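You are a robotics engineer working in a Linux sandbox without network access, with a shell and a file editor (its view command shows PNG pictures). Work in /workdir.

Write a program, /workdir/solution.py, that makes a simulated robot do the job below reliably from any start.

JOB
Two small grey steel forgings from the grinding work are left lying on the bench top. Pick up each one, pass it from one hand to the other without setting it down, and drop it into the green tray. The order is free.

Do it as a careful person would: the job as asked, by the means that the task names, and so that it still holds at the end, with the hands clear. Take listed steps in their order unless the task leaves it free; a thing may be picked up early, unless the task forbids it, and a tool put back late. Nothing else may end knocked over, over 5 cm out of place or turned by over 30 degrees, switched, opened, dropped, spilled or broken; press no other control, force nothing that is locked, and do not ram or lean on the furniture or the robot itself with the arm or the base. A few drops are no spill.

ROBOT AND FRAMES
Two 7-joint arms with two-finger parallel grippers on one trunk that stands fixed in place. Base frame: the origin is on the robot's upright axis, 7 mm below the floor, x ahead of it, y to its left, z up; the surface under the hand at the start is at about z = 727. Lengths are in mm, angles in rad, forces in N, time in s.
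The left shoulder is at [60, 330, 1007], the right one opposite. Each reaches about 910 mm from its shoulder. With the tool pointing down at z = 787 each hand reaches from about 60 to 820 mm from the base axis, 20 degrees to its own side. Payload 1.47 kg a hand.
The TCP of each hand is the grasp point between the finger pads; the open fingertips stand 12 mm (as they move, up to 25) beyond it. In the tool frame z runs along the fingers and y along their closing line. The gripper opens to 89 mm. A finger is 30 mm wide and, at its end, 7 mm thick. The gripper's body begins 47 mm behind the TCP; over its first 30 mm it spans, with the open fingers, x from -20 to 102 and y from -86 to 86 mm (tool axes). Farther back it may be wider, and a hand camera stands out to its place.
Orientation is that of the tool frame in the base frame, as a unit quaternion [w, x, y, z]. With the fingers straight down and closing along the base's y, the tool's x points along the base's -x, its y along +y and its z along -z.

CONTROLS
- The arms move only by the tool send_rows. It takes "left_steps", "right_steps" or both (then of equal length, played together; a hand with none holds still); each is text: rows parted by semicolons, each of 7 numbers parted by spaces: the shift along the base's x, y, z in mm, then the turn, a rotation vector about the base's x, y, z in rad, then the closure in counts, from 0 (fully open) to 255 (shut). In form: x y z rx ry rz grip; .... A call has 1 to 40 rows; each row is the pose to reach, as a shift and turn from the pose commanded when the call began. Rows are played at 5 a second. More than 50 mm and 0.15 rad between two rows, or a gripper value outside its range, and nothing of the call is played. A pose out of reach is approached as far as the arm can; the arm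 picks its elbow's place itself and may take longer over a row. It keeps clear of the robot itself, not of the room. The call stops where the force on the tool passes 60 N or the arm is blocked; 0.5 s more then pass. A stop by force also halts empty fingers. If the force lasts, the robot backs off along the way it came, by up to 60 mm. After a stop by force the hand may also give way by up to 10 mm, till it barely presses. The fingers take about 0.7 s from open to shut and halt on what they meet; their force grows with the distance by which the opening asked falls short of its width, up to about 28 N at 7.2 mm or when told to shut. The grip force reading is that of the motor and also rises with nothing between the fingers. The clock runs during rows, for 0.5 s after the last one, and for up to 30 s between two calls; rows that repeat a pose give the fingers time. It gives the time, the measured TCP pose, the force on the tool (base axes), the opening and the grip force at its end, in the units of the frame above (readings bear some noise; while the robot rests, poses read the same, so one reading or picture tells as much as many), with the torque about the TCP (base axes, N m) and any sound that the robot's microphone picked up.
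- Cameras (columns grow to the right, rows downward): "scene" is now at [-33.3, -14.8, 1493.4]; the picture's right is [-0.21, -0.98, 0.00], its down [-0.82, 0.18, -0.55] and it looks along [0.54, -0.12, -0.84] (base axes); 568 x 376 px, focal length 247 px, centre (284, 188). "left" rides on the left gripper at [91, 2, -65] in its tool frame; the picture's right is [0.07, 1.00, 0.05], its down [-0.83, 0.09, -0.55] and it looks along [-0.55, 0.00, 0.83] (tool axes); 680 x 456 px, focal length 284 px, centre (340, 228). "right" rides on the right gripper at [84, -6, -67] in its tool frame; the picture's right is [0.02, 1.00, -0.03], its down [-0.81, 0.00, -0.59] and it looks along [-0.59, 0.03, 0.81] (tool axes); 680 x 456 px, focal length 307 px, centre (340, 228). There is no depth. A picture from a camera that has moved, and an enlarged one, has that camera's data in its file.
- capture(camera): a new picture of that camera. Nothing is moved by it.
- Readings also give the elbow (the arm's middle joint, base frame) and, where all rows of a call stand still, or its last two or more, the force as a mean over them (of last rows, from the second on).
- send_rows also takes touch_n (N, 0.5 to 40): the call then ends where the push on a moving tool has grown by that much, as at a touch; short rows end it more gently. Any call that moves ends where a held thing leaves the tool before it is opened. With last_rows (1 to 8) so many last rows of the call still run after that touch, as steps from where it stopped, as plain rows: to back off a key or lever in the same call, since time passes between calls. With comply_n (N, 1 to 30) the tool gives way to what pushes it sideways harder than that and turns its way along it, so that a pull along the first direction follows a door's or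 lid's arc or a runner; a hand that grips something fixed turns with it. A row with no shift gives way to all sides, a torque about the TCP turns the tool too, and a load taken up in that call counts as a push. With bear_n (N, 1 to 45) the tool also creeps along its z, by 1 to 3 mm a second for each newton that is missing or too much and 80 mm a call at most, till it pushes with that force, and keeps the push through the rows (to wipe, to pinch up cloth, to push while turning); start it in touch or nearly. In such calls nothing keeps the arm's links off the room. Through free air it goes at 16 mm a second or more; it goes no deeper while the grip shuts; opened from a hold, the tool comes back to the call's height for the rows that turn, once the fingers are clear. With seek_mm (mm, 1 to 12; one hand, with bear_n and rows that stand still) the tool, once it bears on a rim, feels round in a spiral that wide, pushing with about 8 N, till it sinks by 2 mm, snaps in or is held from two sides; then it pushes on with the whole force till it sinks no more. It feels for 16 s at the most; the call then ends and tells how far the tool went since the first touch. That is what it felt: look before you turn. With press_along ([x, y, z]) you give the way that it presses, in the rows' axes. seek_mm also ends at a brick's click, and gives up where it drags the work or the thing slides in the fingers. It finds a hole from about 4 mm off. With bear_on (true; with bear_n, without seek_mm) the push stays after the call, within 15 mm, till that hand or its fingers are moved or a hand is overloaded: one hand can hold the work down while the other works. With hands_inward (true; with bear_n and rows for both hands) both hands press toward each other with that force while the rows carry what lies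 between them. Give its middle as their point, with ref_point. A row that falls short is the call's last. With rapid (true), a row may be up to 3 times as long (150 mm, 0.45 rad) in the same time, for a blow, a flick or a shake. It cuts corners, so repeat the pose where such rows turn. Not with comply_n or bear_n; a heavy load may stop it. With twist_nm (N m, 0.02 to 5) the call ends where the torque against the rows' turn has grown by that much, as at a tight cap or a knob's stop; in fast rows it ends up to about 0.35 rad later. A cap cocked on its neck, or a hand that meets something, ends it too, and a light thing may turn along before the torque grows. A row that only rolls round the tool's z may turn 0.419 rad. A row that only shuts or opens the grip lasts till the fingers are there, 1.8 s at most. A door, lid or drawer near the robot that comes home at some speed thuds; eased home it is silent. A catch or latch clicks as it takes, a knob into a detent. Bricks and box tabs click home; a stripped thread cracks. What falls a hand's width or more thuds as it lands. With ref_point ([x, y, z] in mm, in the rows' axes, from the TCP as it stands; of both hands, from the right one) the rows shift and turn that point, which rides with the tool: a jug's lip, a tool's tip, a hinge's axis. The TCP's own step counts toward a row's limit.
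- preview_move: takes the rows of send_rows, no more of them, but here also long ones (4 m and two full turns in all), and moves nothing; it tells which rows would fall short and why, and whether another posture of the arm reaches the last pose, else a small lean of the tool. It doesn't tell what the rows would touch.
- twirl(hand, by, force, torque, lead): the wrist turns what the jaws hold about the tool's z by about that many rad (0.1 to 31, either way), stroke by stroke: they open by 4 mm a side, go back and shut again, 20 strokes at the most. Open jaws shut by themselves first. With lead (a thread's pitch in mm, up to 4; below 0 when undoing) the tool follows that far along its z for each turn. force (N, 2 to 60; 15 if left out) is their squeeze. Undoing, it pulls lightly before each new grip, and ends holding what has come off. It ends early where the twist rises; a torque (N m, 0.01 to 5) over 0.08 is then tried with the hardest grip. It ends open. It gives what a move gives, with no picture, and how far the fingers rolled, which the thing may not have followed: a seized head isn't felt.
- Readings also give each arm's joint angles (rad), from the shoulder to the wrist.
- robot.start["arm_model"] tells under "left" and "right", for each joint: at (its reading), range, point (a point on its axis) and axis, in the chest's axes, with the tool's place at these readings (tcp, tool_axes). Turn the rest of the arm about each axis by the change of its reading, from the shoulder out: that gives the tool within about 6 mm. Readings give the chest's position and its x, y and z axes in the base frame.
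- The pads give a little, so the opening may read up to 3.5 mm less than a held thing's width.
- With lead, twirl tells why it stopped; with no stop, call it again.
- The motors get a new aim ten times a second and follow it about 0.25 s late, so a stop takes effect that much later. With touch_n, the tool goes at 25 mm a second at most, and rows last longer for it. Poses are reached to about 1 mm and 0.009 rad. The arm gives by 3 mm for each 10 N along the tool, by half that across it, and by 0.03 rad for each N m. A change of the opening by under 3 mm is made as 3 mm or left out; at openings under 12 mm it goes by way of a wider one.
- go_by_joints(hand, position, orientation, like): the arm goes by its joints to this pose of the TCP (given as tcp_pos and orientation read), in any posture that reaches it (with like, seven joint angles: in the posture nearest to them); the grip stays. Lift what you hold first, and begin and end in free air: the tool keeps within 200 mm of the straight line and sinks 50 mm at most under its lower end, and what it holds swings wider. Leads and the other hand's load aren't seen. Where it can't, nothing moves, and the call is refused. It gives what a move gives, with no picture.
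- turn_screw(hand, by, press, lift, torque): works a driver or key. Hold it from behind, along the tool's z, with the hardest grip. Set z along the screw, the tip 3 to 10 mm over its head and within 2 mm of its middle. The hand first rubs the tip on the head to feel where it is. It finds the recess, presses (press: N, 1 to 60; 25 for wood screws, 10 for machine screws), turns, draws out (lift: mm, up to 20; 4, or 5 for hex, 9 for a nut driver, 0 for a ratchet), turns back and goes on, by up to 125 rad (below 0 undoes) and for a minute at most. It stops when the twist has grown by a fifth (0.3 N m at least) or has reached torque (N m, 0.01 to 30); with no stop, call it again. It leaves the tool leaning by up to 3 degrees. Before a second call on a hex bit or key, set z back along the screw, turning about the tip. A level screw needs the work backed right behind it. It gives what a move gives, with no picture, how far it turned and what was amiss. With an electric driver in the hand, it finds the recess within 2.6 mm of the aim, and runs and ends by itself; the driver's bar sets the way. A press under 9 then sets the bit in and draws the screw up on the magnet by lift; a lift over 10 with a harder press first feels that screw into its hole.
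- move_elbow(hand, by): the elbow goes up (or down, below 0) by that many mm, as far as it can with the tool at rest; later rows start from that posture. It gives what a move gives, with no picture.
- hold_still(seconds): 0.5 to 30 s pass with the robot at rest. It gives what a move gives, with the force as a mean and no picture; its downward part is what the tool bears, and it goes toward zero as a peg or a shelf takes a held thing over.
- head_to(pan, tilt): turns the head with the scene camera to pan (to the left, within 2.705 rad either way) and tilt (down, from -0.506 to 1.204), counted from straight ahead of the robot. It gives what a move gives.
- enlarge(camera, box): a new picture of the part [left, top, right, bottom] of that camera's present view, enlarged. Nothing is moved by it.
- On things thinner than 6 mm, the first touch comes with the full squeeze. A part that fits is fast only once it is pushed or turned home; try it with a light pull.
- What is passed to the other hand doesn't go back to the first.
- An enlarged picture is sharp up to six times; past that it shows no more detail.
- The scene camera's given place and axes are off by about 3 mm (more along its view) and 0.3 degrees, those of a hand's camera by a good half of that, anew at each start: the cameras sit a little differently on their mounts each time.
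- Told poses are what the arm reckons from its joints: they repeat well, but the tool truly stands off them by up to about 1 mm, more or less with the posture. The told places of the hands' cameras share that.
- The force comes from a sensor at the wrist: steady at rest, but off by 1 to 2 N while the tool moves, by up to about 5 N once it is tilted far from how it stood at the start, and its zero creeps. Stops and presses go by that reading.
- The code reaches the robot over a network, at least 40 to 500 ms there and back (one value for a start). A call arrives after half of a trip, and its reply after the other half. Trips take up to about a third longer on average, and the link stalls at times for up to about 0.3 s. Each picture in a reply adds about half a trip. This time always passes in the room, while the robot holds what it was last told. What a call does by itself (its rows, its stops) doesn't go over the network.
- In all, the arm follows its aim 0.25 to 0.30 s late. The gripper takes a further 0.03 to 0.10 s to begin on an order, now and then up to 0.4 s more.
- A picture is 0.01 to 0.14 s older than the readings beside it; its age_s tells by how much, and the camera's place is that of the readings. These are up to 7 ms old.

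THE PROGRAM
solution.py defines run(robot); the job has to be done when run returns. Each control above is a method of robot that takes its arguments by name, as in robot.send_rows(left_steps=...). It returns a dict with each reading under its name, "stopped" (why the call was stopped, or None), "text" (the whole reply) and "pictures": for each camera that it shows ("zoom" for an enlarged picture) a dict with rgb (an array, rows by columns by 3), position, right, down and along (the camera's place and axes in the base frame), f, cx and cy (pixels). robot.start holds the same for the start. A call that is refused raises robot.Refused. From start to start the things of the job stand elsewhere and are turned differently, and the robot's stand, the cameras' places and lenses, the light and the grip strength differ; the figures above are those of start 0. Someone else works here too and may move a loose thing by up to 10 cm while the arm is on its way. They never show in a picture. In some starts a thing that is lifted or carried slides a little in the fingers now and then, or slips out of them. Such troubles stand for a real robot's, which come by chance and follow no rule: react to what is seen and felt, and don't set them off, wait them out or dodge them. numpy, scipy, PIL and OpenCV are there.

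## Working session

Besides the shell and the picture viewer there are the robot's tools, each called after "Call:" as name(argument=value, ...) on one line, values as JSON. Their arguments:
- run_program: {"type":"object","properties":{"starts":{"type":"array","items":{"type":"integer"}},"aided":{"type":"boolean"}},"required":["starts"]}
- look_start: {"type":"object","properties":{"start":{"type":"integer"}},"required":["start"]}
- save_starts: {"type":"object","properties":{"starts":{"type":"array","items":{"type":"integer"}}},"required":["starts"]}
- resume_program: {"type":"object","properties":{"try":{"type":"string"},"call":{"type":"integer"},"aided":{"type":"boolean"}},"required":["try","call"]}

Start 0 reads:
time: 0.0
left_tcp_pos: [475.6, 129.9, 1021.0]
left_orientation: [0.0, 0.0, 1.0, 0.0]
left_force: [0.0, 0.0, 0.0]
left_torque: [0.0, 0.0, 0.0]
left_gripper_width: 88.7
left_gripper_force: 0.0
left_joint angles: [0.361, -0.058, 0.086, 1.95, 0.005, 1.25, -2.697]
left_elbow: [92.0, 313.0, 1303.0]
right_tcp_pos: [479.0, -276.6, 995.9]
right_orientation: [0.0, 0.0, 1.0, 0.0]
right_force: [0.0, 0.0, 0.0]
right_torque: [0.0, 0.0, 0.0]
right_gripper_width: 88.7
right_gripper_force: 0.0
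right_joint angles: [1.564, -0.627, -1.178, 2.108, -0.588, 1.346, -2.529]
right_elbow: [107.1, -486.1, 1256.1]
chest position: [-0.2, 0.1, 1006.9]
chest axes: [[1.0, -0.0001, 0.0], [0.0001, 1.0, 0.0], [0.0, 0.0, 1.0]]
head pan, tilt: [-0.213, 0.991]
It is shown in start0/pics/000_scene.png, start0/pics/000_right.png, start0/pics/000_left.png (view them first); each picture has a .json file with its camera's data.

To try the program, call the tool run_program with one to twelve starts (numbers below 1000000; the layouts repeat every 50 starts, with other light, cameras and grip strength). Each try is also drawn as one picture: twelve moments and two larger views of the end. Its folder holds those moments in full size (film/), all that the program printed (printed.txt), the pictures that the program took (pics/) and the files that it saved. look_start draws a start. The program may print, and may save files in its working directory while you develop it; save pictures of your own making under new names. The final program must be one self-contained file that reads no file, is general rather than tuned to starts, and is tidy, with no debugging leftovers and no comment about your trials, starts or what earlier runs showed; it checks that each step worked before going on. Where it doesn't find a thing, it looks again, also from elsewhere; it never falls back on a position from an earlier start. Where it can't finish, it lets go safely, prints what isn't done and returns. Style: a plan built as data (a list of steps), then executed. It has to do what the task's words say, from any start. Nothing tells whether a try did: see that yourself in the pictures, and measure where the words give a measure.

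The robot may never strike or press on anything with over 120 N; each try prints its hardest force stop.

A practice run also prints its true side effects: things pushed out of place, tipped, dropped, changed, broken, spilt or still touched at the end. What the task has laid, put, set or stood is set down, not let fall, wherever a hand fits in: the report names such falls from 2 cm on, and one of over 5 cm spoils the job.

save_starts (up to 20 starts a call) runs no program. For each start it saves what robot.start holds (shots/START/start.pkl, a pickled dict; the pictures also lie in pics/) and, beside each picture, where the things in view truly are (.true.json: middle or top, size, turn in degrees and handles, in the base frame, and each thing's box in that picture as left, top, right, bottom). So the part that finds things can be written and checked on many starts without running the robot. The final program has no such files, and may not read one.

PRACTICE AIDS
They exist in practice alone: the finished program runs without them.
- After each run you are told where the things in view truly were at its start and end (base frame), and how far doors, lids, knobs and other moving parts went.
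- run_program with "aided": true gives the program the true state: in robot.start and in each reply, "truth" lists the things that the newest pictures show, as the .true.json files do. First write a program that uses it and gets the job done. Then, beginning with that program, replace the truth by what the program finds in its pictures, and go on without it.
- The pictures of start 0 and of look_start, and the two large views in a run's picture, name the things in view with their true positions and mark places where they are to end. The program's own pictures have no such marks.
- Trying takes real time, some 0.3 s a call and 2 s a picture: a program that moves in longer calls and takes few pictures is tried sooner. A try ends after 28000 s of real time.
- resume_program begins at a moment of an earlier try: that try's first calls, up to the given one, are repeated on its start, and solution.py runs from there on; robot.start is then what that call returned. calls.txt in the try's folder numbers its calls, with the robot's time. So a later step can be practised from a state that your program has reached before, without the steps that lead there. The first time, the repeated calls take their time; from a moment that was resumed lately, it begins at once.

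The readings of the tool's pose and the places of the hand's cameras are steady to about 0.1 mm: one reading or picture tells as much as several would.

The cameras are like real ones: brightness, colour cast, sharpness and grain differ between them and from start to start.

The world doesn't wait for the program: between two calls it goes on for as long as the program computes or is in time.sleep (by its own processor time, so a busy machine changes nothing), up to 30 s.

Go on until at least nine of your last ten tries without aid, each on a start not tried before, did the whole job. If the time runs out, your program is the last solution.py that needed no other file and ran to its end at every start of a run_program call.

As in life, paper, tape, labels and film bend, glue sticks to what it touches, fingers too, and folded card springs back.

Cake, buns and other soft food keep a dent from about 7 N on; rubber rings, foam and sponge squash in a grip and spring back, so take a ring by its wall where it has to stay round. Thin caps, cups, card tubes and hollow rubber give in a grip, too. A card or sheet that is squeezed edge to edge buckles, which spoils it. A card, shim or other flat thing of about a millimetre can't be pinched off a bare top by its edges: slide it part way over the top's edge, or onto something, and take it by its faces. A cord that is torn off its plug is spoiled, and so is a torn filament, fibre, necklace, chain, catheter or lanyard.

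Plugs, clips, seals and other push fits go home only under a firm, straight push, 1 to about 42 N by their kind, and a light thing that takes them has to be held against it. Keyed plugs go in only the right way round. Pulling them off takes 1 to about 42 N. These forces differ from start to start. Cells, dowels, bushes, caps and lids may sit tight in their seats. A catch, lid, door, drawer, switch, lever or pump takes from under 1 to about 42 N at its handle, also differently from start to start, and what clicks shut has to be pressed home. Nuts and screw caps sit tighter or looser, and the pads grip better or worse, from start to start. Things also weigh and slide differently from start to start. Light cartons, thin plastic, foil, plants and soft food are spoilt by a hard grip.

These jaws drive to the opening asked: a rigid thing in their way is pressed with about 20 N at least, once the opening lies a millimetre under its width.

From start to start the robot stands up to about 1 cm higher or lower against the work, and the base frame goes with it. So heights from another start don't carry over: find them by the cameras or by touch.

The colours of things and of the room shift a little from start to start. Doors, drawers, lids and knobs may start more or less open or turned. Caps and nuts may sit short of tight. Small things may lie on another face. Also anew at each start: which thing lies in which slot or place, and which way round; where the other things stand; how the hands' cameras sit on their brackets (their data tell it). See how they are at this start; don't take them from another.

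```bash
cd /workdir && ls -laR . | head -50 && cat start0/pics/*.json
```

```text
.:
total 16
drwxr-xr-x  4 agent agent 4096 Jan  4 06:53 .
drwxr-xr-x 22 root  root  4096 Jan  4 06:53 ..
drwxr-xr-x  2 agent agent 4096 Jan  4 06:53 pics
drwxr-xr-x  3 agent agent 4096 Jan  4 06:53 start0

./pics:
total 8
drwxr-xr-x 2 agent agent 4096 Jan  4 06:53 .
drwxr-xr-x 4 agent agent 4096 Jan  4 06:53 ..

./start0:
total 12
drwxr-xr-x 3 agent agent 4096 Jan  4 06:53 .
drwxr-xr-x 4 agent agent 4096 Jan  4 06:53 ..
drwxr-xr-x 2 agent agent 4096 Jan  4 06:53 pics

./start0/pics:
total 1232
drwxr-xr-x 2 agent agent   4096 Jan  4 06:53 .
drwxr-xr-x 3 agent agent   4096 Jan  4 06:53 ..
-rw-r--r-- 1 agent agent    196 Jan  1  1970 000_left.json
-rw-r--r-- 1 agent agent 451859 Jan  1  1970 000_left.png
-rw-r--r-- 1 agent agent    198 Jan  1  1970 000_right.json
-rw-r--r-- 1 agent agent 417822 Jan  1  1970 000_right.png
-rw-r--r-- 1 agent agent    196 Jan  1  1970 000_scene.json
-rw-r--r-- 1 agent agent 360509 Jan  1  1970 000_scene.png
{"position": [385.0, 131.9, 1086.3], "right": [-0.0694, 0.9962, -0.051], "down": [0.8293, 0.0862, 0.552], "along": [0.5545, -0.0039, -0.8323], "f": 284.2, "cx": 340.0, "cy": 228.0, "age_s": 0.028}{"position": [395.2, -282.3, 1062.9], "right": [-0.0169, 0.9994, 0.0305], "down": [0.8077, -0.0043, 0.5895], "along": [0.5893, 0.0345, -0.8072], "f": 306.9, "cx": 340.0, "cy": 228.0, "age_s": 0.051}{"position": [-33.3, -14.8, 1493.4], "right": [-0.2108, -0.9775, 0.0], "down": [-0.8177, 0.1763, -0.548], "along": [0.5357, -0.1155, -0.8365], "f": 247.1, "cx": 284.0, "cy": 188.0, "age_s": 0.025}
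```

View /workdir/start0/pics/000_scene.png

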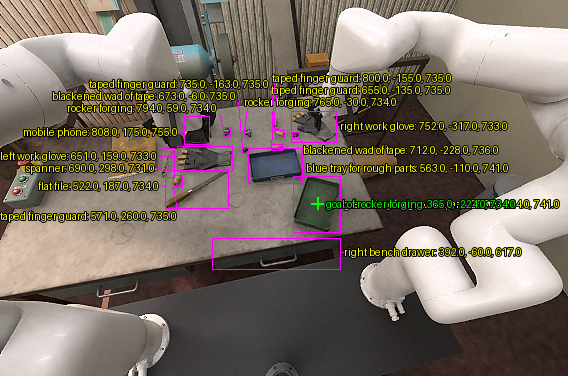

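View /workdir/start0/pics/000_right.png

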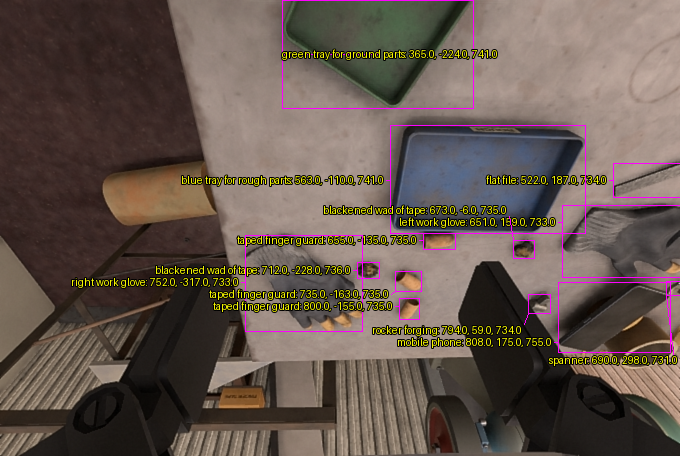

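View /workdir/start0/pics/000_left.png

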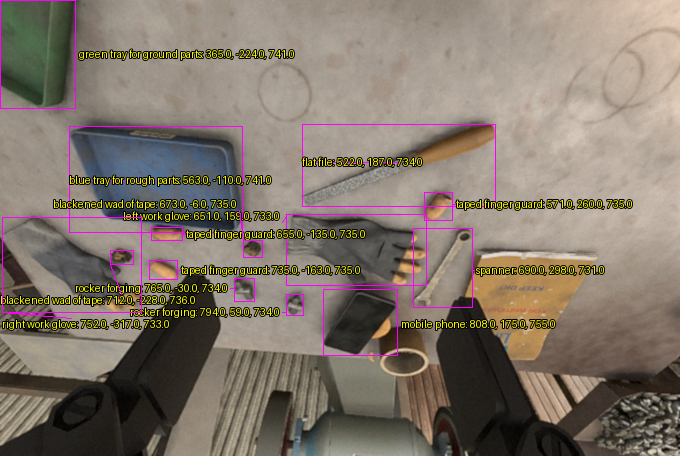

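Call:
save_starts(starts=[0,1,2,3,4,5,6,7,8,9,10,11,12,13,14,15,16,17,18,19])

```text
shots/0: start.pkl, pics/000_scene.true.json, pics/000_right.true.json, pics/000_left.true.json
shots/1: start.pkl, pics/000_scene.true.json, pics/000_right.true.json, pics/000_left.true.json
shots/2: start.pkl, pics/000_scene.true.json, pics/000_right.true.json, pics/000_left.true.json
shots/3: start.pkl, pics/000_scene.true.json, pics/000_right.true.json, pics/000_left.true.json
shots/4: start.pkl, pics/000_scene.true.json, pics/000_right.true.json, pics/000_left.true.json
shots/5: start.pkl, pics/000_scene.true.json, pics/000_right.true.json, pics/000_left.true.json
shots/6: start.pkl, pics/000_scene.true.json, pics/000_right.true.json, pics/000_left.true.json
shots/7: start.pkl, pics/000_scene.true.json, pics/000_right.true.json, pics/000_left.true.json
shots/8: start.pkl, 
shots/9: start.pkl, pics/000_scene.true.json, pics/000_right.true.json, pics/000_left.true.json
shots/10: start.pkl, pics/000_scene.true.json, pics/000_right.true.json, pics/000_left.true.json
shots/11: start.pkl, pics/000_scene.true.json, pics/000_right.true.json, pics/000_left.true.json
shots/12: start.pkl, pics/000_scene.true.json, pics/000_right.true.json, pics/000_left.true.json
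shots/13: start.pkl, pics/000_scene.true.json, pics/000_right.true.json, pics/000_left.true.json
shots/14: start.pkl, pics/000_scene.true.json, pics/000_right.true.json, pics/000_left.true.json
shots/15: start.pkl, pics/000_scene.true.json, pics/000_right.true.json, pics/000_left.true.json
shots/16: start.pkl, pics/000_scene.true.json, pics/000_right.true.json, pics/000_left.true.json
shots/17: start.pkl, 
shots/18: start.pkl, pics/000_scene.true.json, pics/000_right.true.json, pics/000_left.true.json
shots/19: start.pkl, pics/000_scene.true.json, pics/000_right.true.json, pics/000_left.true.json
```

```bash
cd /workdir && ls -R shots | head -40; cat shots/0/pics/*scene.true.json; nproc; free -g; python3 -c "import cv2, scipy, numpy; print(cv2.__version__, scipy.__version__, numpy.__version__)"; pip list 2>/dev/null
```

```text
shots:
0
1
10
11
12
13
14
15
16
17
18
19
2
3
4
5
6
7
8
9

shots/0:
pics
start.pkl

shots/0/pics:
000_left.json
000_left.png
000_left.true.json
000_right.json
000_right.png
000_right.true.json
000_scene.json
000_scene.png
000_scene.true.json

shots/1:
pics
start.pkl
{"time_s": 0.0, "things": [{"name": "rocker forging", "centre": [794.0, 59.0, 734.0], "size": [53.0, 26.0, 15.0], "yaw": -22.0, "tilt": 7, "foot_top_z": [723.0, 745.0], "box": [223, 127, 230, 136]}, {"name": "green tray for ground parts", "centre": [365.0, -224.0, 741.0], "size": [190.0, 125.0, 28.0], "yaw": -31.0, "tilt": 0, "foot_top_z": [727.0, 755.0], "box": [293, 176, 340, 232]}, {"name": "rocker forging", "centre": [765.0, -30.0, 734.0], "size": [53.0, 26.0, 15.0], "yaw": 7.0, "tilt": 7, "foot_top_z": [723.0, 745.0], "box": [244, 129, 251, 137]}, {"name": "flat file", "centre": [522.0, 187.0, 734.0], "size": [250.0, 25.0, 25.0], "yaw": -62.0, "tilt": 3, "foot_top_z": [716.0, 753.0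], "box": [165, 170, 228, 208]}, {"name": "blue tray for rough parts", "centre": [563.0, -110.0, 741.0], "size": [190.0, 125.0, 28.0], "yaw": -91.0, "tilt": 0, "foot_top_z": [727.0, 755.0], "box": [248, 148, 302, 183]}, {"name": "taped finger guard", "centre": [571.0, 260.0, 735.0], "size": [40.0, 21.0, 16.0], "yaw": -21.0, "tilt": 0, "foot_top_z": [727.0, 743.0], "box": [173, 175, 182, 186]}, {"name": "left work glove", "centre": [651.0, 159.0, 733.0], "corners": [[718.0, 232.0, 737.0], [620.0, 242.0, 735.0], [611.0, 61.0, 728.0], [676.0, 62.0, 732.0]], "top_z": 745.0, "box": [177, 146, 232, 171]}, {"name": "taped finger guard", "centre": [655.0, -135.0, 735.0], "size": [40.0, 21.0, 16.0], "yaw": 97.0, "tilt": 0, "foot_top_z": [727.0, 743.0], "box": [271, 144, 282, 150]}, {"name": "blackened wad of tape", "centre": [712.0, -228.0, 736.0], "size": [34.0, 26.0, 18.0], "yaw": -91.0, "tilt": 0, "foot_top_z": [727.0, 745.0], "box": [292, 132, 299, 138]}, {"name": "blackened wad of tape", "centre": [673.0, -6.0, 735.0], "size": [28.0, 30.0, 16.0], "yaw": -100.0, "tilt": 0, "foot_top_z": [727.0, 743.0], "box": [242, 147, 248, 153]}, {"name": "right work glove", "centre": [752.0, -317.0, 733.0], "corners": [[850.0, -293.0, 732.0], [804.0, -236.0, 737.0], [658.0, -333.0, 732.0], [677.0, -393.0, 728.0]], "top_z": 745.0, "box": [291, 111, 336, 142]}, {"name": "taped finger guard", "centre": [735.0, -163.0, 735.0], "size": [40.0, 21.0, 16.0], "yaw": 53.0, "tilt": 0, "foot_top_z": [727.0, 743.0], "box": [275, 130, 284, 137]}, {"name": "spanner", "centre": [690.0, 298.0, 731.0], "size": [174.0, 30.0, 9.0], "yaw": -11.0, "tilt": 1, "foot_top_z": [725.0, 736.0], "handles": [[690.0, 297.0, 731.0]], "box": [161, 148, 174, 177]}, {"name": "mobile phone", "centre": [808.0, 175.0, 755.0], "size":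 [75.0, 160.0, 9.0], "yaw": -109.0, "tilt": 0, "foot_top_z": [751.0, 760.0], "box": [184, 116, 209, 144]}, {"name": "taped finger guard", "centre": [800.0, -155.0, 735.0], "size": [40.0, 21.0, 16.0], "yaw": -16.0, "tilt": 0, "foot_top_z": [727.0, 743.0], "box": [272, 119, 277, 128]}, {"name": "right bench drawer", "centre": [392.0, -60.0, 617.0], "handles": [[214.0, -56.0, 642.0]], "moves": "slides", "axis": [-1.0, 0.03, 0.0], "now": 0.0, "shut_open": [0.0, 280.0], "box": [212, 238, 340, 269]}]}2
               total        used        free      shared  buff/cache   available
Mem:               3           0           3           0           0           3
Swap:              0           0           0
4.12.0 1.16.1 2.3.5
```

Call:
save_starts(starts=[20,21,22,23,24,25,26,27,28,29])

```text
shots/20: start.pkl, pics/000_scene.true.json, pics/000_right.true.json, pics/000_left.true.json
shots/21: start.pkl, pics/000_scene.true.json, pics/000_right.true.json, pics/000_left.true.json
shots/22: start.pkl, pics/000_scene.true.json, pics/000_right.true.json, pics/000_left.true.json
shots/23: start.pkl, pics/000_scene.true.json, pics/000_right.true.json, pics/000_left.true.json
shots/24: start.pkl, pics/000_scene.true.json, pics/000_right.true.json, pics/000_left.true.json
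shots/25: start.pkl, pics/000_scene.true.json, pics/000_right.true.json, pics/000_left.true.json
shots/26: start.pkl, pics/000_scene.true.json, pics/000_right.true.json, pics/000_left.true.json
shots/27: start.pkl, pics/000_scene.true.json, pics/000_right.true.json, pics/000_left.true.json
shots/28: start.pkl, pics/000_scene.true.json, pics/000_right.true.json, pics/000_left.true.json
shots/29: start.pkl, pics/000_scene.true.json, pics/000_right.true.json, pics/000_left.true.json
```

```bash
cd /workdir && ls shots/8 shots/8/* shots/17/*; cat > summ.py <<'E'
import json,glob,pickle,sys
for s in range(30):
    th={}
    for f in glob.glob(f'shots/{s}/pics/*.true.json'):
        for t in json.load(open(f))['things']:
            th[(t['name'],tuple(t['centre']))]=t
    st=pickle.load(open(f'shots/{s}/start.pkl','rb'))
    print('==',s, st.get('left_tcp_pos'), st.get('right_tcp_pos'), st.get('head pan, tilt'))
    for k,t in th.items():
        if 'forg' in k[0] or 'green' in k[0]:
            print('   ',t['name'],t['centre'],t.get('size'),t.get('yaw'),t.get('tilt'),t.get('foot_top_z'))
    print('    ',sorted(set(k[0] for k in th)))
E
python3 summ.py; python3 -c "
import pickle
st=pickle.load(open('shots/0/start.pkl','rb'))
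for k,v in st.items():
    if k!='pictures': print(repr(k),repr(v))
print({k:{a:(b if a!='rgb' else (b.shape,b.dtype)) for a,b in v.items()} for k,v in st['pictures'].items()})
"
```

```text
shots/17/start.pkl
shots/8/start.pkl

shots/17/pics:
000_left.json
000_left.png
000_right.json
000_right.png
000_scene.json
000_scene.png

shots/8:
pics
start.pkl

shots/8/pics:
000_left.json
000_left.png
000_right.json
000_right.png
000_scene.json
000_scene.png
== 0 [475.6, 129.9, 1021.0] [479.0, -276.6, 995.9] [-0.213, 0.991]
    rocker forging [794.0, 59.0, 734.0] [53.0, 26.0, 15.0] -22.0 7 [723.0, 745.0]
    green tray for ground parts [365.0, -224.0, 741.0] [190.0, 125.0, 28.0] -31.0 0 [727.0, 755.0]
    rocker forging [765.0, -30.0, 734.0] [53.0, 26.0, 15.0] 7.0 7 [723.0, 745.0]
     ['blackened wad of tape', 'blue tray for rough parts', 'flat file', 'green tray for ground parts', 'left work glove', 'mobile phone', 'right bench drawer', 'right work glove', 'rocker forging', 'spanner', 'taped finger guard']
== 1 [479.8, 245.8, 998.7] [431.5, -167.4, 1018.9] [-0.253, 0.826]
    rocker forging [795.0, 243.0, 732.0] [53.0, 26.0, 15.0] -24.0 7 [721.0, 743.0]
    green tray for ground parts [406.0, -188.0, 739.0] [190.0, 125.0, 28.0] 166.0 0 [725.0, 753.0]
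    rocker forging [769.0, 134.0, 732.0] [53.0, 26.0, 15.0] 15.0 7 [721.0, 743.0]
     ['blackened wad of tape', 'blue tray for rough parts', 'flat file', 'green tray for ground parts', 'left work glove', 'mobile phone', 'orange tape roll', 'right bench drawer', 'rocker forging', 'spanner', 'taped finger guard']
== 2 [430.9, 168.7, 1058.2] [433.9, -161.8, 1049.9] [-0.033, 0.89]
    rocker forging [789.0, 57.0, 726.0] [53.0, 26.0, 15.0] -23.0 7 [715.0, 737.0]
    green tray for ground parts [344.0, -120.0, 733.0] [190.0, 125.0, 28.0] -58.0 0 [719.0, 747.0]
    rocker forging [749.0, -26.0, 726.0] [53.0, 26.0, 15.0] 7.0 7 [715.0, 737.0]
     ['blackened wad of tape', 'blue tray for rough parts', 'flat file', 'green tray for ground parts', 'left work glove', 'rocker forging', 'spanner', 'taped finger guard']
== 3 [466.4, 217.1, 984.7] [528.7, -302.7, 983.7] [-0.129, 1.058]
    rocker forging [798.0, 33.0, 732.0] [53.0, 26.0, 15.0] -22.0 7 [722.0, 743.0]
    green tray for ground parts [421.0, -101.0, 739.0] [190.0, 125.0, 28.0] -72.0 0 [725.0, 753.0]
    rocker forging [785.0, -60.0, 732.0] [53.0, 26.0, 15.0] 14.0 7 [722.0, 743.0]
     ['blackened wad of tape', 'blue tray for rough parts', 'flat file', 'folded lime sack', 'green tray for ground parts', 'left work glove', 'mobile phone', 'right work glove', 'rocker forging', 'spanner', 'taped finger guard']
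== 4 [433.8, 158.8, 1050.9] [457.4, -239.5, 965.2] [-0.068, 1.035]
    rocker forging [819.0, 65.0, 732.0] [53.0, 26.0, 15.0] -49.0 7 [722.0, 743.0]
    green tray for ground parts [294.0, -211.0, 739.0] [190.0, 125.0, 28.0] -28.0 0 [725.0, 753.0]
    rocker forging [757.0, -29.0, 732.0] [53.0, 26.0, 15.0] 2.0 7 [722.0, 743.0]
     ['blackened wad of tape', 'blue tray for rough parts', 'flat file', 'green tray for ground parts', 'left work glove', 'right bench drawer', 'right work glove', 'rocker forging', 'spanner', 'taped finger guard']
== 5 [461.5, 655.1, 1062.3] [521.6, -279.0, 1007.3] [-0.101, 0.869]
    rocker forging [777.0, 69.0, 735.0] [53.0, 26.0, 15.0] -34.0 7 [724.0, 746.0]
    green tray for ground parts [361.0, -167.0, 741.0] [190.0, 125.0, 28.0] -54.0 0 [727.0, 755.0]
    rocker forging [755.0, -36.0, 735.0] [53.0, 26.0, 15.0] 10.0 7 [724.0, 746.0]
    green start button on the bench box [603.0, 760.0, 788.0] None None None None
     ['blackened wad of tape', 'blue tray for rough parts', 'emergency stop knob', 'green start button on the bench box', 'green tray for ground parts', 'red stop button on the bench box', 'right work glove', 'rocker forging', 'taped finger guard']
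== 6 [473.0, 639.7, 1032.1] [467.9, -270.0, 971.5] [-0.283, 0.944]
    rocker forging [788.0, 72.0, 731.0] [53.0, 26.0, 15.0] -54.0 7 [720.0, 742.0]
    green tray for ground parts [318.0, -251.0, 738.0] [190.0, 125.0, 28.0] -114.0 0 [724.0, 752.0]
    rocker forging [756.0, -20.0, 731.0] [53.0, 26.0, 15.0] 6.0 7 [720.0, 742.0]
    green start button on the bench box [661.0, 785.0, 785.0] None None None None
     ['blackened wad of tape', 'blue tray for rough parts', 'emergency stop knob', 'green start button on the bench box', 'green tray for ground parts', 'left bench drawer', 'red stop button on the bench box', 'right bench drawer', 'right work glove', 'rocker forging', 'taped finger guard']
== 7 [453.8, 258.8, 989.0] [444.8, -126.8, 1022.7] [0.469, 0.939]
    rocker forging [768.0, 163.0, 731.0] [53.0, 26.0, 15.0] -26.0 7 [720.0, 742.0]
    green tray for ground parts [285.0, -4.0, 738.0] [190.0, 125.0, 28.0] 109.0 0 [724.0, 752.0]
    rocker forging [738.0, 66.0, 731.0] [53.0, 26.0, 15.0] 4.0 7 [720.0, 742.0]
     ['blackened wad of tape', 'blue tray for rough parts', 'flat file', 'green tray for ground parts', 'left work glove', 'mobile phone', 'orange tape roll', 'right work glove', 'rocker forging', 'spanner', 'taped finger guard']
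== 8 [593.1, 242.5, 993.6] [431.4, -166.0, 1069.9] [-0.045, 0.918]
     []
== 9 [421.6, 190.9, 1017.4] [422.7, -188.2, 1058.7] [-0.258, 0.855]
    rocker forging [816.0, 166.0, 727.0] [53.0, 26.0, 15.0] -44.0 7 [716.0, 737.0]
    green tray for ground parts [445.0, -181.0, 733.0] [190.0, 125.0, 28.0] -87.0 0 [719.0, 747.0]
    rocker forging [778.0, 67.0, 727.0] [53.0, 26.0, 15.0] 14.0 7 [716.0, 737.0]
     ['blackened wad of tape', 'blue tray for rough parts', 'flat file', 'green tray for ground parts', 'left work glove', 'rocker forging', 'spanner', 'taped finger guard']
== 10 [391.6, 247.9, 1060.5] [435.1, -157.4, 1006.1] [0.19, 0.96]
    rocker forging [759.0, 139.0, 719.0] [53.0, 26.0, 15.0] -51.0 7 [708.0, 730.0]
    green tray for ground parts [323.0, -57.0, 725.0] [190.0, 125.0, 28.0] -179.0 0 [711.0, 739.0]
    rocker forging [712.0, 35.0, 719.0] [53.0, 26.0, 15.0] 10.0 7 [708.0, 730.0]
     ['blackened wad of tape', 'blue tray for rough parts', 'flat file', 'green tray for ground parts', 'left work glove', 'right bench drawer', 'right work glove', 'rocker forging', 'spanner', 'taped finger guard']
== 11 [419.2, 195.6, 1061.0] [420.5, -192.9, 1044.1] [-0.368, 0.925]
    rocker forging [774.0, 182.0, 732.0] [53.0, 26.0, 15.0] -43.0 7 [721.0, 743.0]
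    green tray for ground parts [530.0, -229.0, 739.0] [190.0, 125.0, 28.0] 88.0 0 [725.0, 753.0]
    rocker forging [733.0, 92.0, 732.0] [53.0, 26.0, 15.0] 11.0 7 [721.0, 743.0]
     ['blackened wad of tape', 'blue tray for rough parts', 'flat file', 'green tray for ground parts', 'left work glove', 'right work glove', 'rocker forging', 'taped finger guard']
== 12 [585.1, 243.7, 968.6] [450.1, -107.3, 1012.4] [-0.218, 0.941]
    rocker forging [812.0, 162.0, 728.0] [53.0, 26.0, 15.0] -42.0 7 [717.0, 739.0]
    green tray for ground parts [337.0, -68.0, 734.0] [190.0, 125.0, 28.0] -70.0 0 [720.0, 748.0]
    rocker forging [771.0, 72.0, 728.0] [53.0, 26.0, 15.0] 11.0 7 [717.0, 739.0]
     ['blackened wad of tape', 'blue tray for rough parts', 'brown tape roll', 'flat file', 'folded lime sack', 'green tray for ground parts', 'left work glove', 'mobile phone', 'orange tape roll', 'rocker forging', 'spanner', 'taped finger guard']
== 13 [538.8, 230.3, 961.9] [437.8, -148.9, 1023.0] [-0.346, 1.009]
    rocker forging [758.0, 157.0, 723.0] [53.0, 26.0, 15.0] -48.0 7 [713.0, 734.0]
    green tray for ground parts [359.0, -92.0, 730.0] [190.0, 125.0, 28.0] 91.0 0 [716.0, 744.0]
    rocker forging [743.0, 62.0, 723.0] [53.0, 26.0, 15.0] 15.0 7 [713.0, 734.0]
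     ['blackened wad of tape', 'blue tray for rough parts', 'brown tape roll', 'flat file', 'folded lime sack', 'green tray for ground parts', 'left work glove', 'mobile phone', 'orange tape roll', 'rocker forging', 'spanner', 'taped finger guard']
== 14 [451.4, 260.3, 998.5] [449.9, -110.2, 988.6] [0.627, 1.005]
    rocker forging [743.0, 190.0, 734.0] [53.0, 26.0, 15.0] -43.0 7 [724.0, 745.0]
    green tray for ground parts [318.0, 90.0, 741.0] [190.0, 125.0, 28.0] 101.0 0 [727.0, 755.0]
    rocker forging [719.0, 95.0, 734.0] [53.0, 26.0, 15.0] 10.0 7 [724.0, 745.0]
     ['blackened wad of tape', 'blue tray for rough parts', 'flat file', 'green tray for ground parts', 'left work glove', 'mobile phone', 'orange tape roll', 'phone side key', 'right work glove', 'rocker forging', 'spanner', 'taped finger guard']
== 15 [469.5, 254.4, 1019.3] [422.5, -189.3, 1017.3] [-0.194, 0.817]
    rocker forging [802.0, 202.0, 737.0] [53.0, 26.0, 15.0] -32.0 7 [726.0, 748.0]
    green tray for ground parts [560.0, -196.0, 744.0] [190.0, 125.0, 28.0] 177.0 0 [730.0, 758.0]
    rocker forging [762.0, 98.0, 737.0] [53.0, 26.0, 15.0] 12.0 7 [726.0, 748.0]
     ['blackened wad of tape', 'blue tray for rough parts', 'flat file', 'green tray for ground parts', 'left work glove', 'mobile phone', 'orange tape roll', 'right work glove', 'rocker forging', 'spanner', 'taped finger guard']
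== 16 [464.0, 263.8, 1025.8] [443.4, -132.4, 1003.1] [0.246, 0.944]
    rocker forging [761.0, 173.0, 727.0] [53.0, 26.0, 15.0] -33.0 7 [716.0, 738.0]
    green tray for ground parts [299.0, -23.0, 734.0] [190.0, 125.0, 28.0] 70.0 0 [720.0, 748.0]
    rocker forging [740.0, 71.0, 727.0] [53.0, 26.0, 15.0] 13.0 7 [716.0, 738.0]
     ['blackened wad of tape', 'blue tray for rough parts', 'flat file', 'green tray for ground parts', 'left work glove', 'mobile phone', 'orange tape roll', 'right bench drawer', 'rocker forging', 'spanner', 'taped finger guard']
== 17 [619.4, 175.0, 962.4] [500.9, -293.5, 1023.7] [-0.232, 1.042]
     []
== 18 [421.4, 191.5, 1061.4] [417.2, -200.1, 1025.1] [-0.148, 1.016]
    rocker forging [788.0, 80.0, 720.0] [53.0, 26.0, 15.0] -60.0 7 [709.0, 731.0]
    green tray for ground parts [321.0, -5.0, 726.0] [190.0, 125.0, 28.0] 11.0 0 [712.0, 740.0]
    rocker forging [737.0, -16.0, 720.0] [53.0, 26.0, 15.0] 3.0 7 [709.0, 731.0]
     ['blackened wad of tape', 'blue tray for rough parts', 'flat file', 'green tray for ground parts', 'left work glove', 'right work glove', 'rocker forging', 'taped finger guard']
== 19 [414.2, 206.3, 1062.4] [430.3, -169.7, 1060.9] [-0.316, 0.705]
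    rocker forging [777.0, 181.0, 721.0] [53.0, 26.0, 15.0] -38.0 7 [710.0, 732.0]
    green tray for ground parts [556.0, -220.0, 727.0] [190.0, 125.0, 28.0] 161.0 0 [713.0, 741.0]
    rocker forging [758.0, 93.0, 721.0] [53.0, 26.0, 15.0] 13.0 7 [710.0, 732.0]
     ['blackened wad of tape', 'blue tray for rough parts', 'flat file', 'green tray for ground parts', 'left work glove', 'rocker forging', 'taped finger guard']
== 20 [535.4, 230.9, 954.4] [512.5, -171.9, 979.9] [0.396, 1.021]
    rocker forging [819.0, 163.0, 721.0] [53.0, 26.0, 15.0] -49.0 7 [711.0, 732.0]
    green tray for ground parts [441.0, -85.0, 728.0] [190.0, 125.0, 28.0] 97.0 0 [714.0, 742.0]
    rocker forging [786.0, 69.0, 721.0] [53.0, 26.0, 15.0] 15.0 7 [711.0, 732.0]
     ['blackened wad of tape', 'blue tray for rough parts', 'brown tape roll', 'flat file', 'green tray for ground parts', 'left work glove', 'mobile phone', 'orange tape roll', 'right work glove', 'rocker forging', 'spanner', 'taped finger guard']
== 21 [442.9, 134.3, 1056.6] [482.4, -326.0, 1001.8] [-0.176, 0.951]
    rocker forging [783.0, 31.0, 720.0] [53.0, 26.0, 15.0] -48.0 7 [709.0, 731.0]
    green tray for ground parts [323.0, -176.0, 727.0] [190.0, 125.0, 28.0] 163.0 0 [713.0, 741.0]
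    rocker forging [752.0, -66.0, 720.0] [53.0, 26.0, 15.0] 4.0 7 [709.0, 731.0]
     ['blackened wad of tape', 'blue tray for rough parts', 'flat file', 'green tray for ground parts', 'left work glove', 'right work glove', 'rocker forging', 'spanner', 'taped finger guard']
== 22 [451.3, 666.9, 985.2] [403.5, -226.3, 1067.9] [-0.396, 1.127]
    rocker forging [757.0, 125.0, 730.0] [53.0, 26.0, 15.0] -31.0 7 [719.0, 741.0]
    green tray for ground parts [369.0, -231.0, 736.0] [190.0, 125.0, 28.0] -67.0 0 [722.0, 750.0]
    rocker forging [714.0, 34.0, 730.0] [53.0, 26.0, 15.0] 9.0 7 [719.0, 741.0]
    green start button on the bench box [570.0, 831.0, 783.0] None None None None
     ['blackened wad of tape', 'blue tray for rough parts', 'folded lime sack', 'green start button on the bench box', 'green tray for ground parts', 'left bench drawer', 'red stop button on the bench box', 'rocker forging', 'spanner', 'taped finger guard']
== 23 [419.9, 194.3, 1073.3] [623.9, -215.4, 977.8] [-0.045, 0.834]
    rocker forging [798.0, 122.0, 731.0] [53.0, 26.0, 15.0] -34.0 7 [720.0, 742.0]
    green tray for ground parts [362.0, -99.0, 737.0] [190.0, 125.0, 28.0] 103.0 0 [723.0, 751.0]
    rocker forging [748.0, 25.0, 731.0] [53.0, 26.0, 15.0] 8.0 7 [720.0, 742.0]
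     ['blackened wad of tape', 'blue tray for rough parts', 'flat file', 'green tray for ground parts', 'left work glove', 'right work glove', 'rocker forging', 'taped finger guard']
== 24 [440.6, 141.7, 1053.2] [494.9, -328.3, 995.8] [0.098, 1.121]
    rocker forging [805.0, 8.0, 726.0] [53.0, 26.0, 15.0] -52.0 7 [715.0, 736.0]
    green tray for ground parts [335.0, -105.0, 732.0] [190.0, 125.0, 28.0] -163.0 0 [718.0, 746.0]
    rocker forging [770.0, -85.0, 726.0] [53.0, 26.0, 15.0] 3.0 7 [715.0, 736.0]
     ['blackened wad of tape', 'blue tray for rough parts', 'flat file', 'green tray for ground parts', 'left work glove', 'right work glove', 'rocker forging', 'spanner', 'taped finger guard']
== 25 [436.8, 151.2, 1013.6] [434.4, -158.9, 1022.8] [-0.002, 1.044]
    rocker forging [789.0, 94.0, 718.0] [53.0, 26.0, 15.0] -54.0 7 [707.0, 729.0]
    green tray for ground parts [323.0, -148.0, 724.0] [190.0, 125.0, 28.0] 145.0 0 [710.0, 738.0]
    rocker forging [749.0, -15.0, 718.0] [53.0, 26.0, 15.0] 9.0 7 [707.0, 729.0]
     ['blackened wad of tape', 'blue tray for rough parts', 'flat file', 'green tray for ground parts', 'left work glove', 'mobile phone', 'right bench drawer', 'rocker forging', 'spanner', 'taped finger guard']
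== 26 [425.5, 180.6, 1071.1] [424.6, -184.4, 1051.8] [0.241, 0.941]
    rocker forging [772.0, 157.0, 737.0] [53.0, 26.0, 15.0] -54.0 7 [726.0, 747.0]
    green tray for ground parts [385.0, -83.0, 743.0] [190.0, 125.0, 28.0] 86.0 0 [729.0, 757.0]
    rocker forging [730.0, 53.0, 737.0] [53.0, 26.0, 15.0] 10.0 7 [726.0, 747.0]
     ['blackened wad of tape', 'blue tray for rough parts', 'flat file', 'green tray for ground parts', 'left work glove', 'right work glove', 'rocker forging', 'spanner', 'taped finger guard']
== 27 [443.3, 133.6, 997.8] [429.4, -172.7, 1040.3] [0.255, 1.005]
    rocker forging [778.0, 38.0, 721.0] [53.0, 26.0, 15.0] -42.0 7 [710.0, 731.0]
    green tray for ground parts [338.0, -119.0, 727.0] [190.0, 125.0, 28.0] 150.0 0 [713.0, 741.0]
    rocker forging [734.0, -44.0, 721.0] [53.0, 26.0, 15.0] 7.0 7 [710.0, 731.0]
     ['blackened wad of tape', 'blue tray for rough parts', 'flat file', 'green tray for ground parts', 'left work glove', 'mobile phone', 'orange tape roll', 'rocker forging', 'spanner', 'taped finger guard']
== 28 [414.7, 205.3, 1075.1] [585.6, -211.7, 984.6] [0.342, 1.019]
    rocker forging [789.0, 68.0, 734.0] [53.0, 26.0, 15.0] -25.0 7 [723.0, 745.0]
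    green tray for ground parts [327.0, 28.0, 740.0] [190.0, 125.0, 28.0] -149.0 0 [726.0, 754.0]
    rocker forging [738.0, -34.0, 734.0] [53.0, 26.0, 15.0] 4.0 7 [723.0, 745.0]
     ['blackened wad of tape', 'blue tray for rough parts', 'flat file', 'green tray for ground parts', 'left work glove', 'right work glove', 'rocker forging', 'spanner', 'taped finger guard']
== 29 [432.6, 162.4, 1037.2] [496.9, -293.7, 1026.5] [-0.234, 0.923]
    rocker forging [793.0, 83.0, 727.0] [53.0, 26.0, 15.0] -43.0 7 [716.0, 738.0]
    green tray for ground parts [335.0, -253.0, 734.0] [190.0, 125.0, 28.0] -168.0 0 [720.0, 748.0]
    rocker forging [758.0, -3.0, 727.0] [53.0, 26.0, 15.0] 4.0 7 [716.0, 738.0]
     ['blackened wad of tape', 'blue tray for rough parts', 'flat file', 'green tray for ground parts', 'left work glove', 'right work glove', 'rocker forging', 'spanner', 'taped finger guard']
'stopped' None
'text' 'time: 0.0\nleft_tcp_pos: [475.6, 129.9, 1021.0]\nleft_orientation: [0.0, 0.0, 1.0, 0.0]\nleft_force: [0.0, 0.0, 0.0]\nleft_torque: [0.0, 0.0, 0.0]\nleft_gripper_width: 88.7\nleft_gripper_force: 0.0\nleft_joint angles: [0.361, -0.058, 0.086, 1.95, 0.005, 1.25, -2.697]\nleft_elbow: [92.0, 313.0, 1303.0]\nright_tcp_pos: [479.0, -276.6, 995.9]\nright_orientation: [0.0, 0.0, 1.0, 0.0]\nright_force: [0.0, 0.0, 0.0]\nright_torque: [0.0, 0.0, 0.0]\nright_gripper_width: 88.7\nright_gripper_force: 0.0\nright_joint angles: [1.564, -0.627, -1.178, 2.108, -0.588, 1.346, -2.529]\nright_elbow: [107.1, -486.1, 1256.1]\nchest position: [-0.2, 0.1, 1006.9]\nchest axes: [[1.0, -0.0001, 0.0], [0.0001, 1.0, 0.0], [0.0, 0.0, 1.0]]\nhead pan, tilt: [-0.213, 0.991]'
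'time' 0.0
'left_tcp_pos' [475.6, 129.9, 1021.0]
'left_orientation' [0.0, 0.0, 1.0, 0.0]
'left_force' [0.0, 0.0, 0.0]
'left_torque' [0.0, 0.0, 0.0]
'left_gripper_width' 88.7
'left_gripper_force' 0.0
'left_joint angles' [0.361, -0.058, 0.086, 1.95, 0.005, 1.25, -2.697]
'left_elbow' [92.0, 313.0, 1303.0]
'right_tcp_pos' [479.0, -276.6, 995.9]
'right_orientation' [0.0, 0.0, 1.0, 0.0]
'right_force' [0.0, 0.0, 0.0]
'right_torque' [0.0, 0.0, 0.0]
'right_gripper_width' 88.7
'right_gripper_force' 0.0
'right_joint angles' [1.564, -0.627, -1.178, 2.108, -0.588, 1.346, -2.529]
'right_elbow' [107.1, -486.1, 1256.1]
'chest position' [-0.2, 0.1, 1006.9]
'chest axes' [[1.0, -0.0001, 0.0], [0.0001, 1.0, 0.0], [0.0, 0.0, 1.0]]
'head pan, tilt' [-0.213, 0.991]
'arm_model' {'left': {'at': [0.36059, -0.05725, 0.08482, 1.94953, 0.00559, 1.24896, -2.69706], 'range': [[-3.05433, 3.05433], [-2.02458, 2.05949], [-3.05433, 3.05433], [-0.05236, 3.15905], [-3.05433, 3.05433], [-1.65806, 3.10669], [-3.05433, 3.05433]], 'point': [[60.0, 330.0, 0.0], [60.0, 330.0, 0.0], [44.3, 335.9, 292.5], [91.6, 313.3, 295.5], [407.0, 162.9, 260.8], [407.0, 162.9, 260.8], [475.7, 130.3, 163.8]], 'axis': [[0.0, 0.0, -1.0], [0.3529, 0.9357, 0.0], [0.0536, -0.0202, -0.9984], [0.4308, 0.9024, 0.0049], [-0.8569, 0.4074, 0.316], [0.4292, 0.9032, -0.0004], [-0.0001, 0.0005, 1.0]], 'slides': [False, False, False, False, False, False, False], 'tcp': [475.7, 130.2, 14.0], 'tool_axes': [[-1.0, -0.0009, -0.0001], [-0.0009, 1.0, -0.0005], [0.0001, -0.0005, -1.0]]}, 'right': {'at': [1.56451, -0.62657, -1.1781, 2.10888, -0.58853, 1.34635, -2.52811], 'range': [[-3.05433, 3.05433], [-2.02458, 2.05949], [-3.05433, 3.05433], [-0.05236, 3.15905], [-3.05433, 3.05433], [-1.65806, 3.10669], [-3.05433, 3.05433]], 'point': [[60.0, -330.0,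 0.0], [60.0, -330.0, 0.0], [58.9, -501.8, 237.3], [107.5, -485.8, 249.1], [417.0, -320.4, 235.7], [417.0, -320.4, 235.7], [479.1, -276.5, 138.7]], 'axis': [[0.0, 0.0, 1.0], [-1.0, 0.0063, 0.0], [-0.0037, -0.5864, 0.81], [-0.378, 0.7507, 0.5418], [0.7968, 0.5617, -0.2225], [-0.5761, 0.8174, 0.0007], [-0.0003, 0.0006, -1.0]], 'slides': [False, False, False, False, False, False, False], 'tcp': [479.0, -276.5, -11.1], 'tool_axes': [[-1.0, -0.0005, 0.0003], [-0.0005, 1.0, 0.0006], [-0.0003, 0.0006, -1.0]]}}
{'scene': {'position': array([ -33.3,  -14.8, 1493.4]), 'right': array([-0.2108, -0.9775,  0.    ]), 'down': array([-0.8177,  0.1763, -0.548 ]), 'along': array([ 0.5357, -0.1155, -0.8365]), 'f': 247.1, 'cx': 284.0, 'cy': 188.0, 'age_s': 0.025, 'rgb': ((376, 568, 3), dtype('uint8'))}, 'right': {'position': array([ 395.2, -282.3, 1062.9]), 'right': array([-0.0169,  0.9994,  0.0305]), 'down': array([ 0.8077, -0.0043,  0.5895]), 'along': array([ 0.5893,  0.0345, -0.8072]), 'f': 306.9, 'cx': 340.0, 'cy': 228.0, 'age_s': 0.051, 'rgb': ((456, 680, 3), dtype('uint8'))}, 'left': {'position': array([ 385. ,  131.9, 1086.3]), 'right': array([-0.0694,  0.9962, -0.051 ]), 'down': array([0.8293, 0.0862, 0.552 ]), 'along': array([ 0.5545, -0.0039, -0.8323]), 'f': 284.2, 'cx': 340.0, 'cy': 228.0, 'age_s': 0.028, 'rgb': ((456, 680, 3), dtype('uint8'))}}
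```

```bash
cd /workdir && cat > mont.py <<'E'
import sys,cv2,numpy as np
out=sys.argv[1]; cols=int(sys.argv[2]); sc=float(sys.argv[3]); fs=sys.argv[4:]
ims=[cv2.imread(f) for f in fs]
h=max(i.shape[0] for i in ims); w=max(i.shape[1] for i in ims)
rows=(len(ims)+cols-1)//cols
M=np.zeros((rows*h,cols*w,3),np.uint8)
for k,(i,f) in enumerate(zip(ims,fs)):
    i=i.copy(); cv2.putText(i,f[-40:],(5,15),0,0.5,(0,255,255),1)
    M[k//cols*h:k//cols*h+i.shape[0],k%cols*w:k%cols*w+i.shape[1]]=i
cv2.imwrite(out,cv2.resize(M,None,fx=sc,fy=sc,interpolation=cv2.INTER_AREA if sc<1 else cv2.INTER_CUBIC))
E
python3 mont.py /tmp/m.png 3 0.9 shots/{8,17,5}/pics/000_{scene,left,right}.png
```

```text
(no output)
```

View /tmp/m.png

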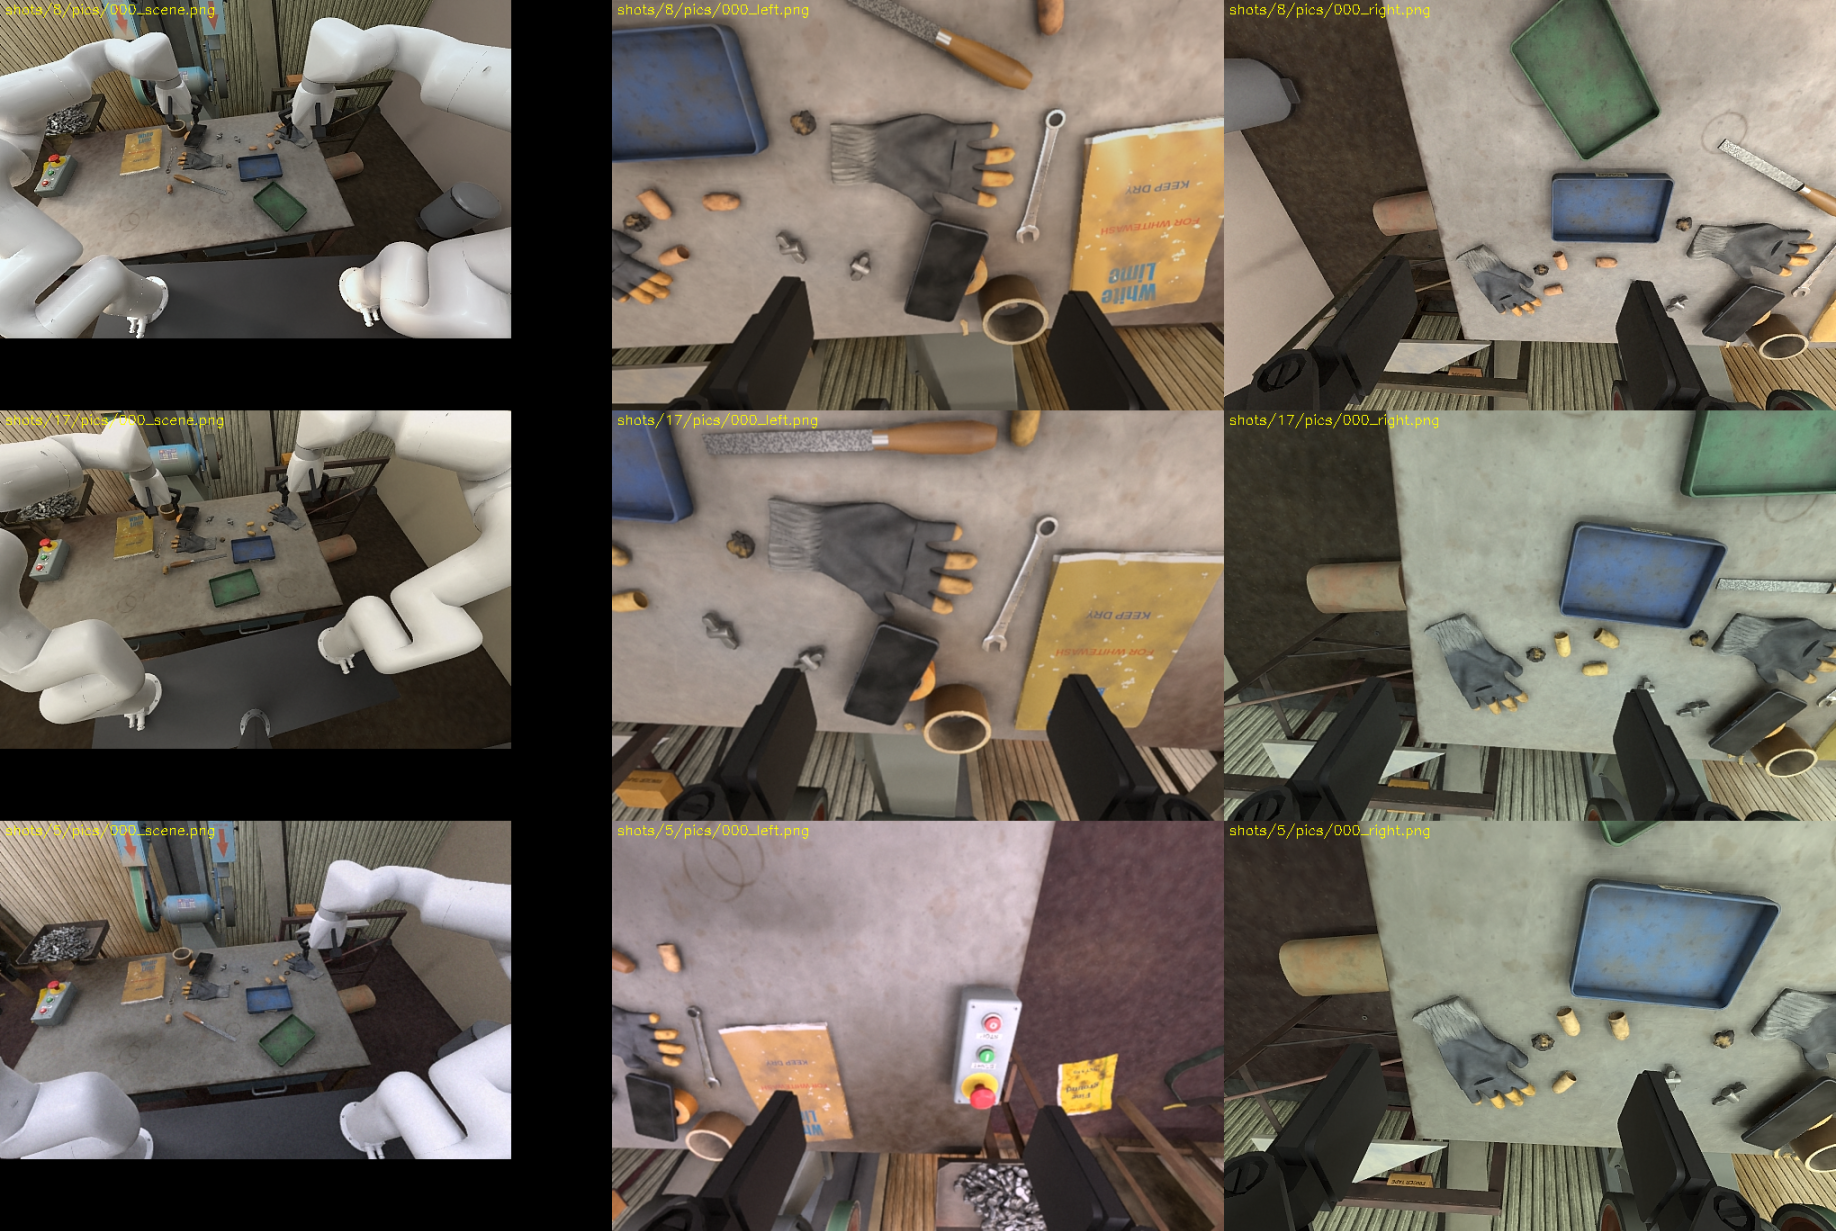

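```bash
mkdir -p /workdir/dev && cd /workdir && cat > dev/lib0.py <<'E'
import numpy as np, cv2, pickle
from scipy.spatial.transform import Rotation as Rot

def unit(v):
    v=np.asarray(v,float); return v/np.linalg.norm(v)
def quat_to_R(q): return Rot.from_quat([q[1],q[2],q[3],q[0]]).as_matrix()
def R_to_quat(R):
    x,y,z,w=Rot.from_matrix(R).as_quat(); return [w,x,y,z]
DOWN=np.diag([-1.,1,-1])
def Rz(a): return Rot.from_rotvec([0,0,a]).as_matrix()
def Ry(a): return Rot.from_rotvec([0,a,0]).as_matrix()
def Rx(a): return Rot.from_rotvec([a,0,0]).as_matrix()
def project(pic,P):
    d=np.asarray(P,float)-pic['position']
    z=d@pic['along']
    return np.stack([pic['cx']+pic['f']*(d@pic['right'])/z, pic['cy']+pic['f']*(d@pic['down'])/z],-1)
class Bot:
    def __init__(s,robot):
        s.r=robot; s.last=robot.start; s.grip={'left':0,'right':0}
    def pose(s,h): return np.array(s.last[h+'_tcp_pos'],float),quat_to_R(s.last[h+'_orientation'])
    def move(s,goals,step=40,turn=0.12,**kw):
        n=1; D={}
        for h,(p,R,g) in goals.items():
            p0,R0=s.pose(h)
            d=np.zeros(3) if p is None else np.asarray(p,float)-p0
            w=np.zeros(3) if R is None else Rot.from_matrix(R@R0.T).as_rotvec()
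            if g is not None: s.grip[h]=g
            D[h]=(d,w); n=max(n,int(np.ceil(np.linalg.norm(d)/step)),int(np.ceil(np.linalg.norm(w)/turn)))
        a={h+'_steps':'; '.join(' '.join('%.4f'%v for v in np.r_[d*k/n,w*k/n])+' %d'%s.grip[h] for k in range(1,n+1)) for h,(d,w) in D.items()}
        s.last=s.r.send_rows(**a,**kw)
        for h,(p,R,g) in goals.items():
            p1,R1=s.pose(h)
            print('move',h,p1,None if p is None else np.round(p1-p,1),None if R is None else round(Rot.from_matrix(R@R1.T).magnitude(),3),s.last['stopped'],s.last[h+'_gripper_width'],s.last[h+'_joint angles'],list(s.last.get('pictures',{})))
        return s.last
    def zoom(s,cam,pic,P,half):
        u,v=project(pic,P)
        H,W=pic['rgb'].shape[:2]
        hw=half*W/H
        u=np.clip(u,hw,W-hw); v=np.clip(v,half,H-half)
        r=s.r.enlarge(camera=cam,box=[int(u-hw),int(v-half),int(u+hw),int(v+half)])
        return r
E
cat dev/lib0.py > solution.py; cat >> solution.py <<'E'
def run(robot):
    b=Bot(robot)
    print(robot.start['truth'])
    T=robot.start['truth']
    T=T['things'] if isinstance(T,dict) else T
    F=[np.array(t['centre']) for t in T if 'forging' in t['name']]
    r=b.zoom('scene',robot.start['pictures']['scene'],(F[0]+F[1])/2,31)
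    print(r['text'], {k:(v if k!='rgb' else v.shape) for k,v in r['pictures']['zoom'].items()})
    for i,(yaw,tilt,back) in enumerate([(-0.38,0.0,[-110,40,110]),(-0.38,0.5,[-45,18,70]),(-0.38,0.9,[-60,25,50])]):
        R=Rz(yaw)@Ry(-tilt)@DOWN
        r=b.move({'left':(F[0]+back,R,0)})
        if i==0: print(r['text'])
        r=robot.capture(camera='left')
        if i==0: print(r['text'], r.keys())
        for f in F[:2]:
            b.zoom('left',r['pictures']['left'],f,70)
    print(robot.preview_move(left_steps='200 0 0 0 0 0 0; 300 0 0 0 0 0 0'))
    print(robot.preview_move(left_steps='0 0 50 0 0 0 0'))
    p,R=b.pose('left')
    b.move({'left':(p+[-100,0,120],R,0)})
    for g in (40,80,120,160,200,230,255):
        r=b.move({'left':(None,None,g)})
        print(g,r['left_gripper_width'],r['left_gripper_force'],r['time'])
E
```

```text
(no output)
```

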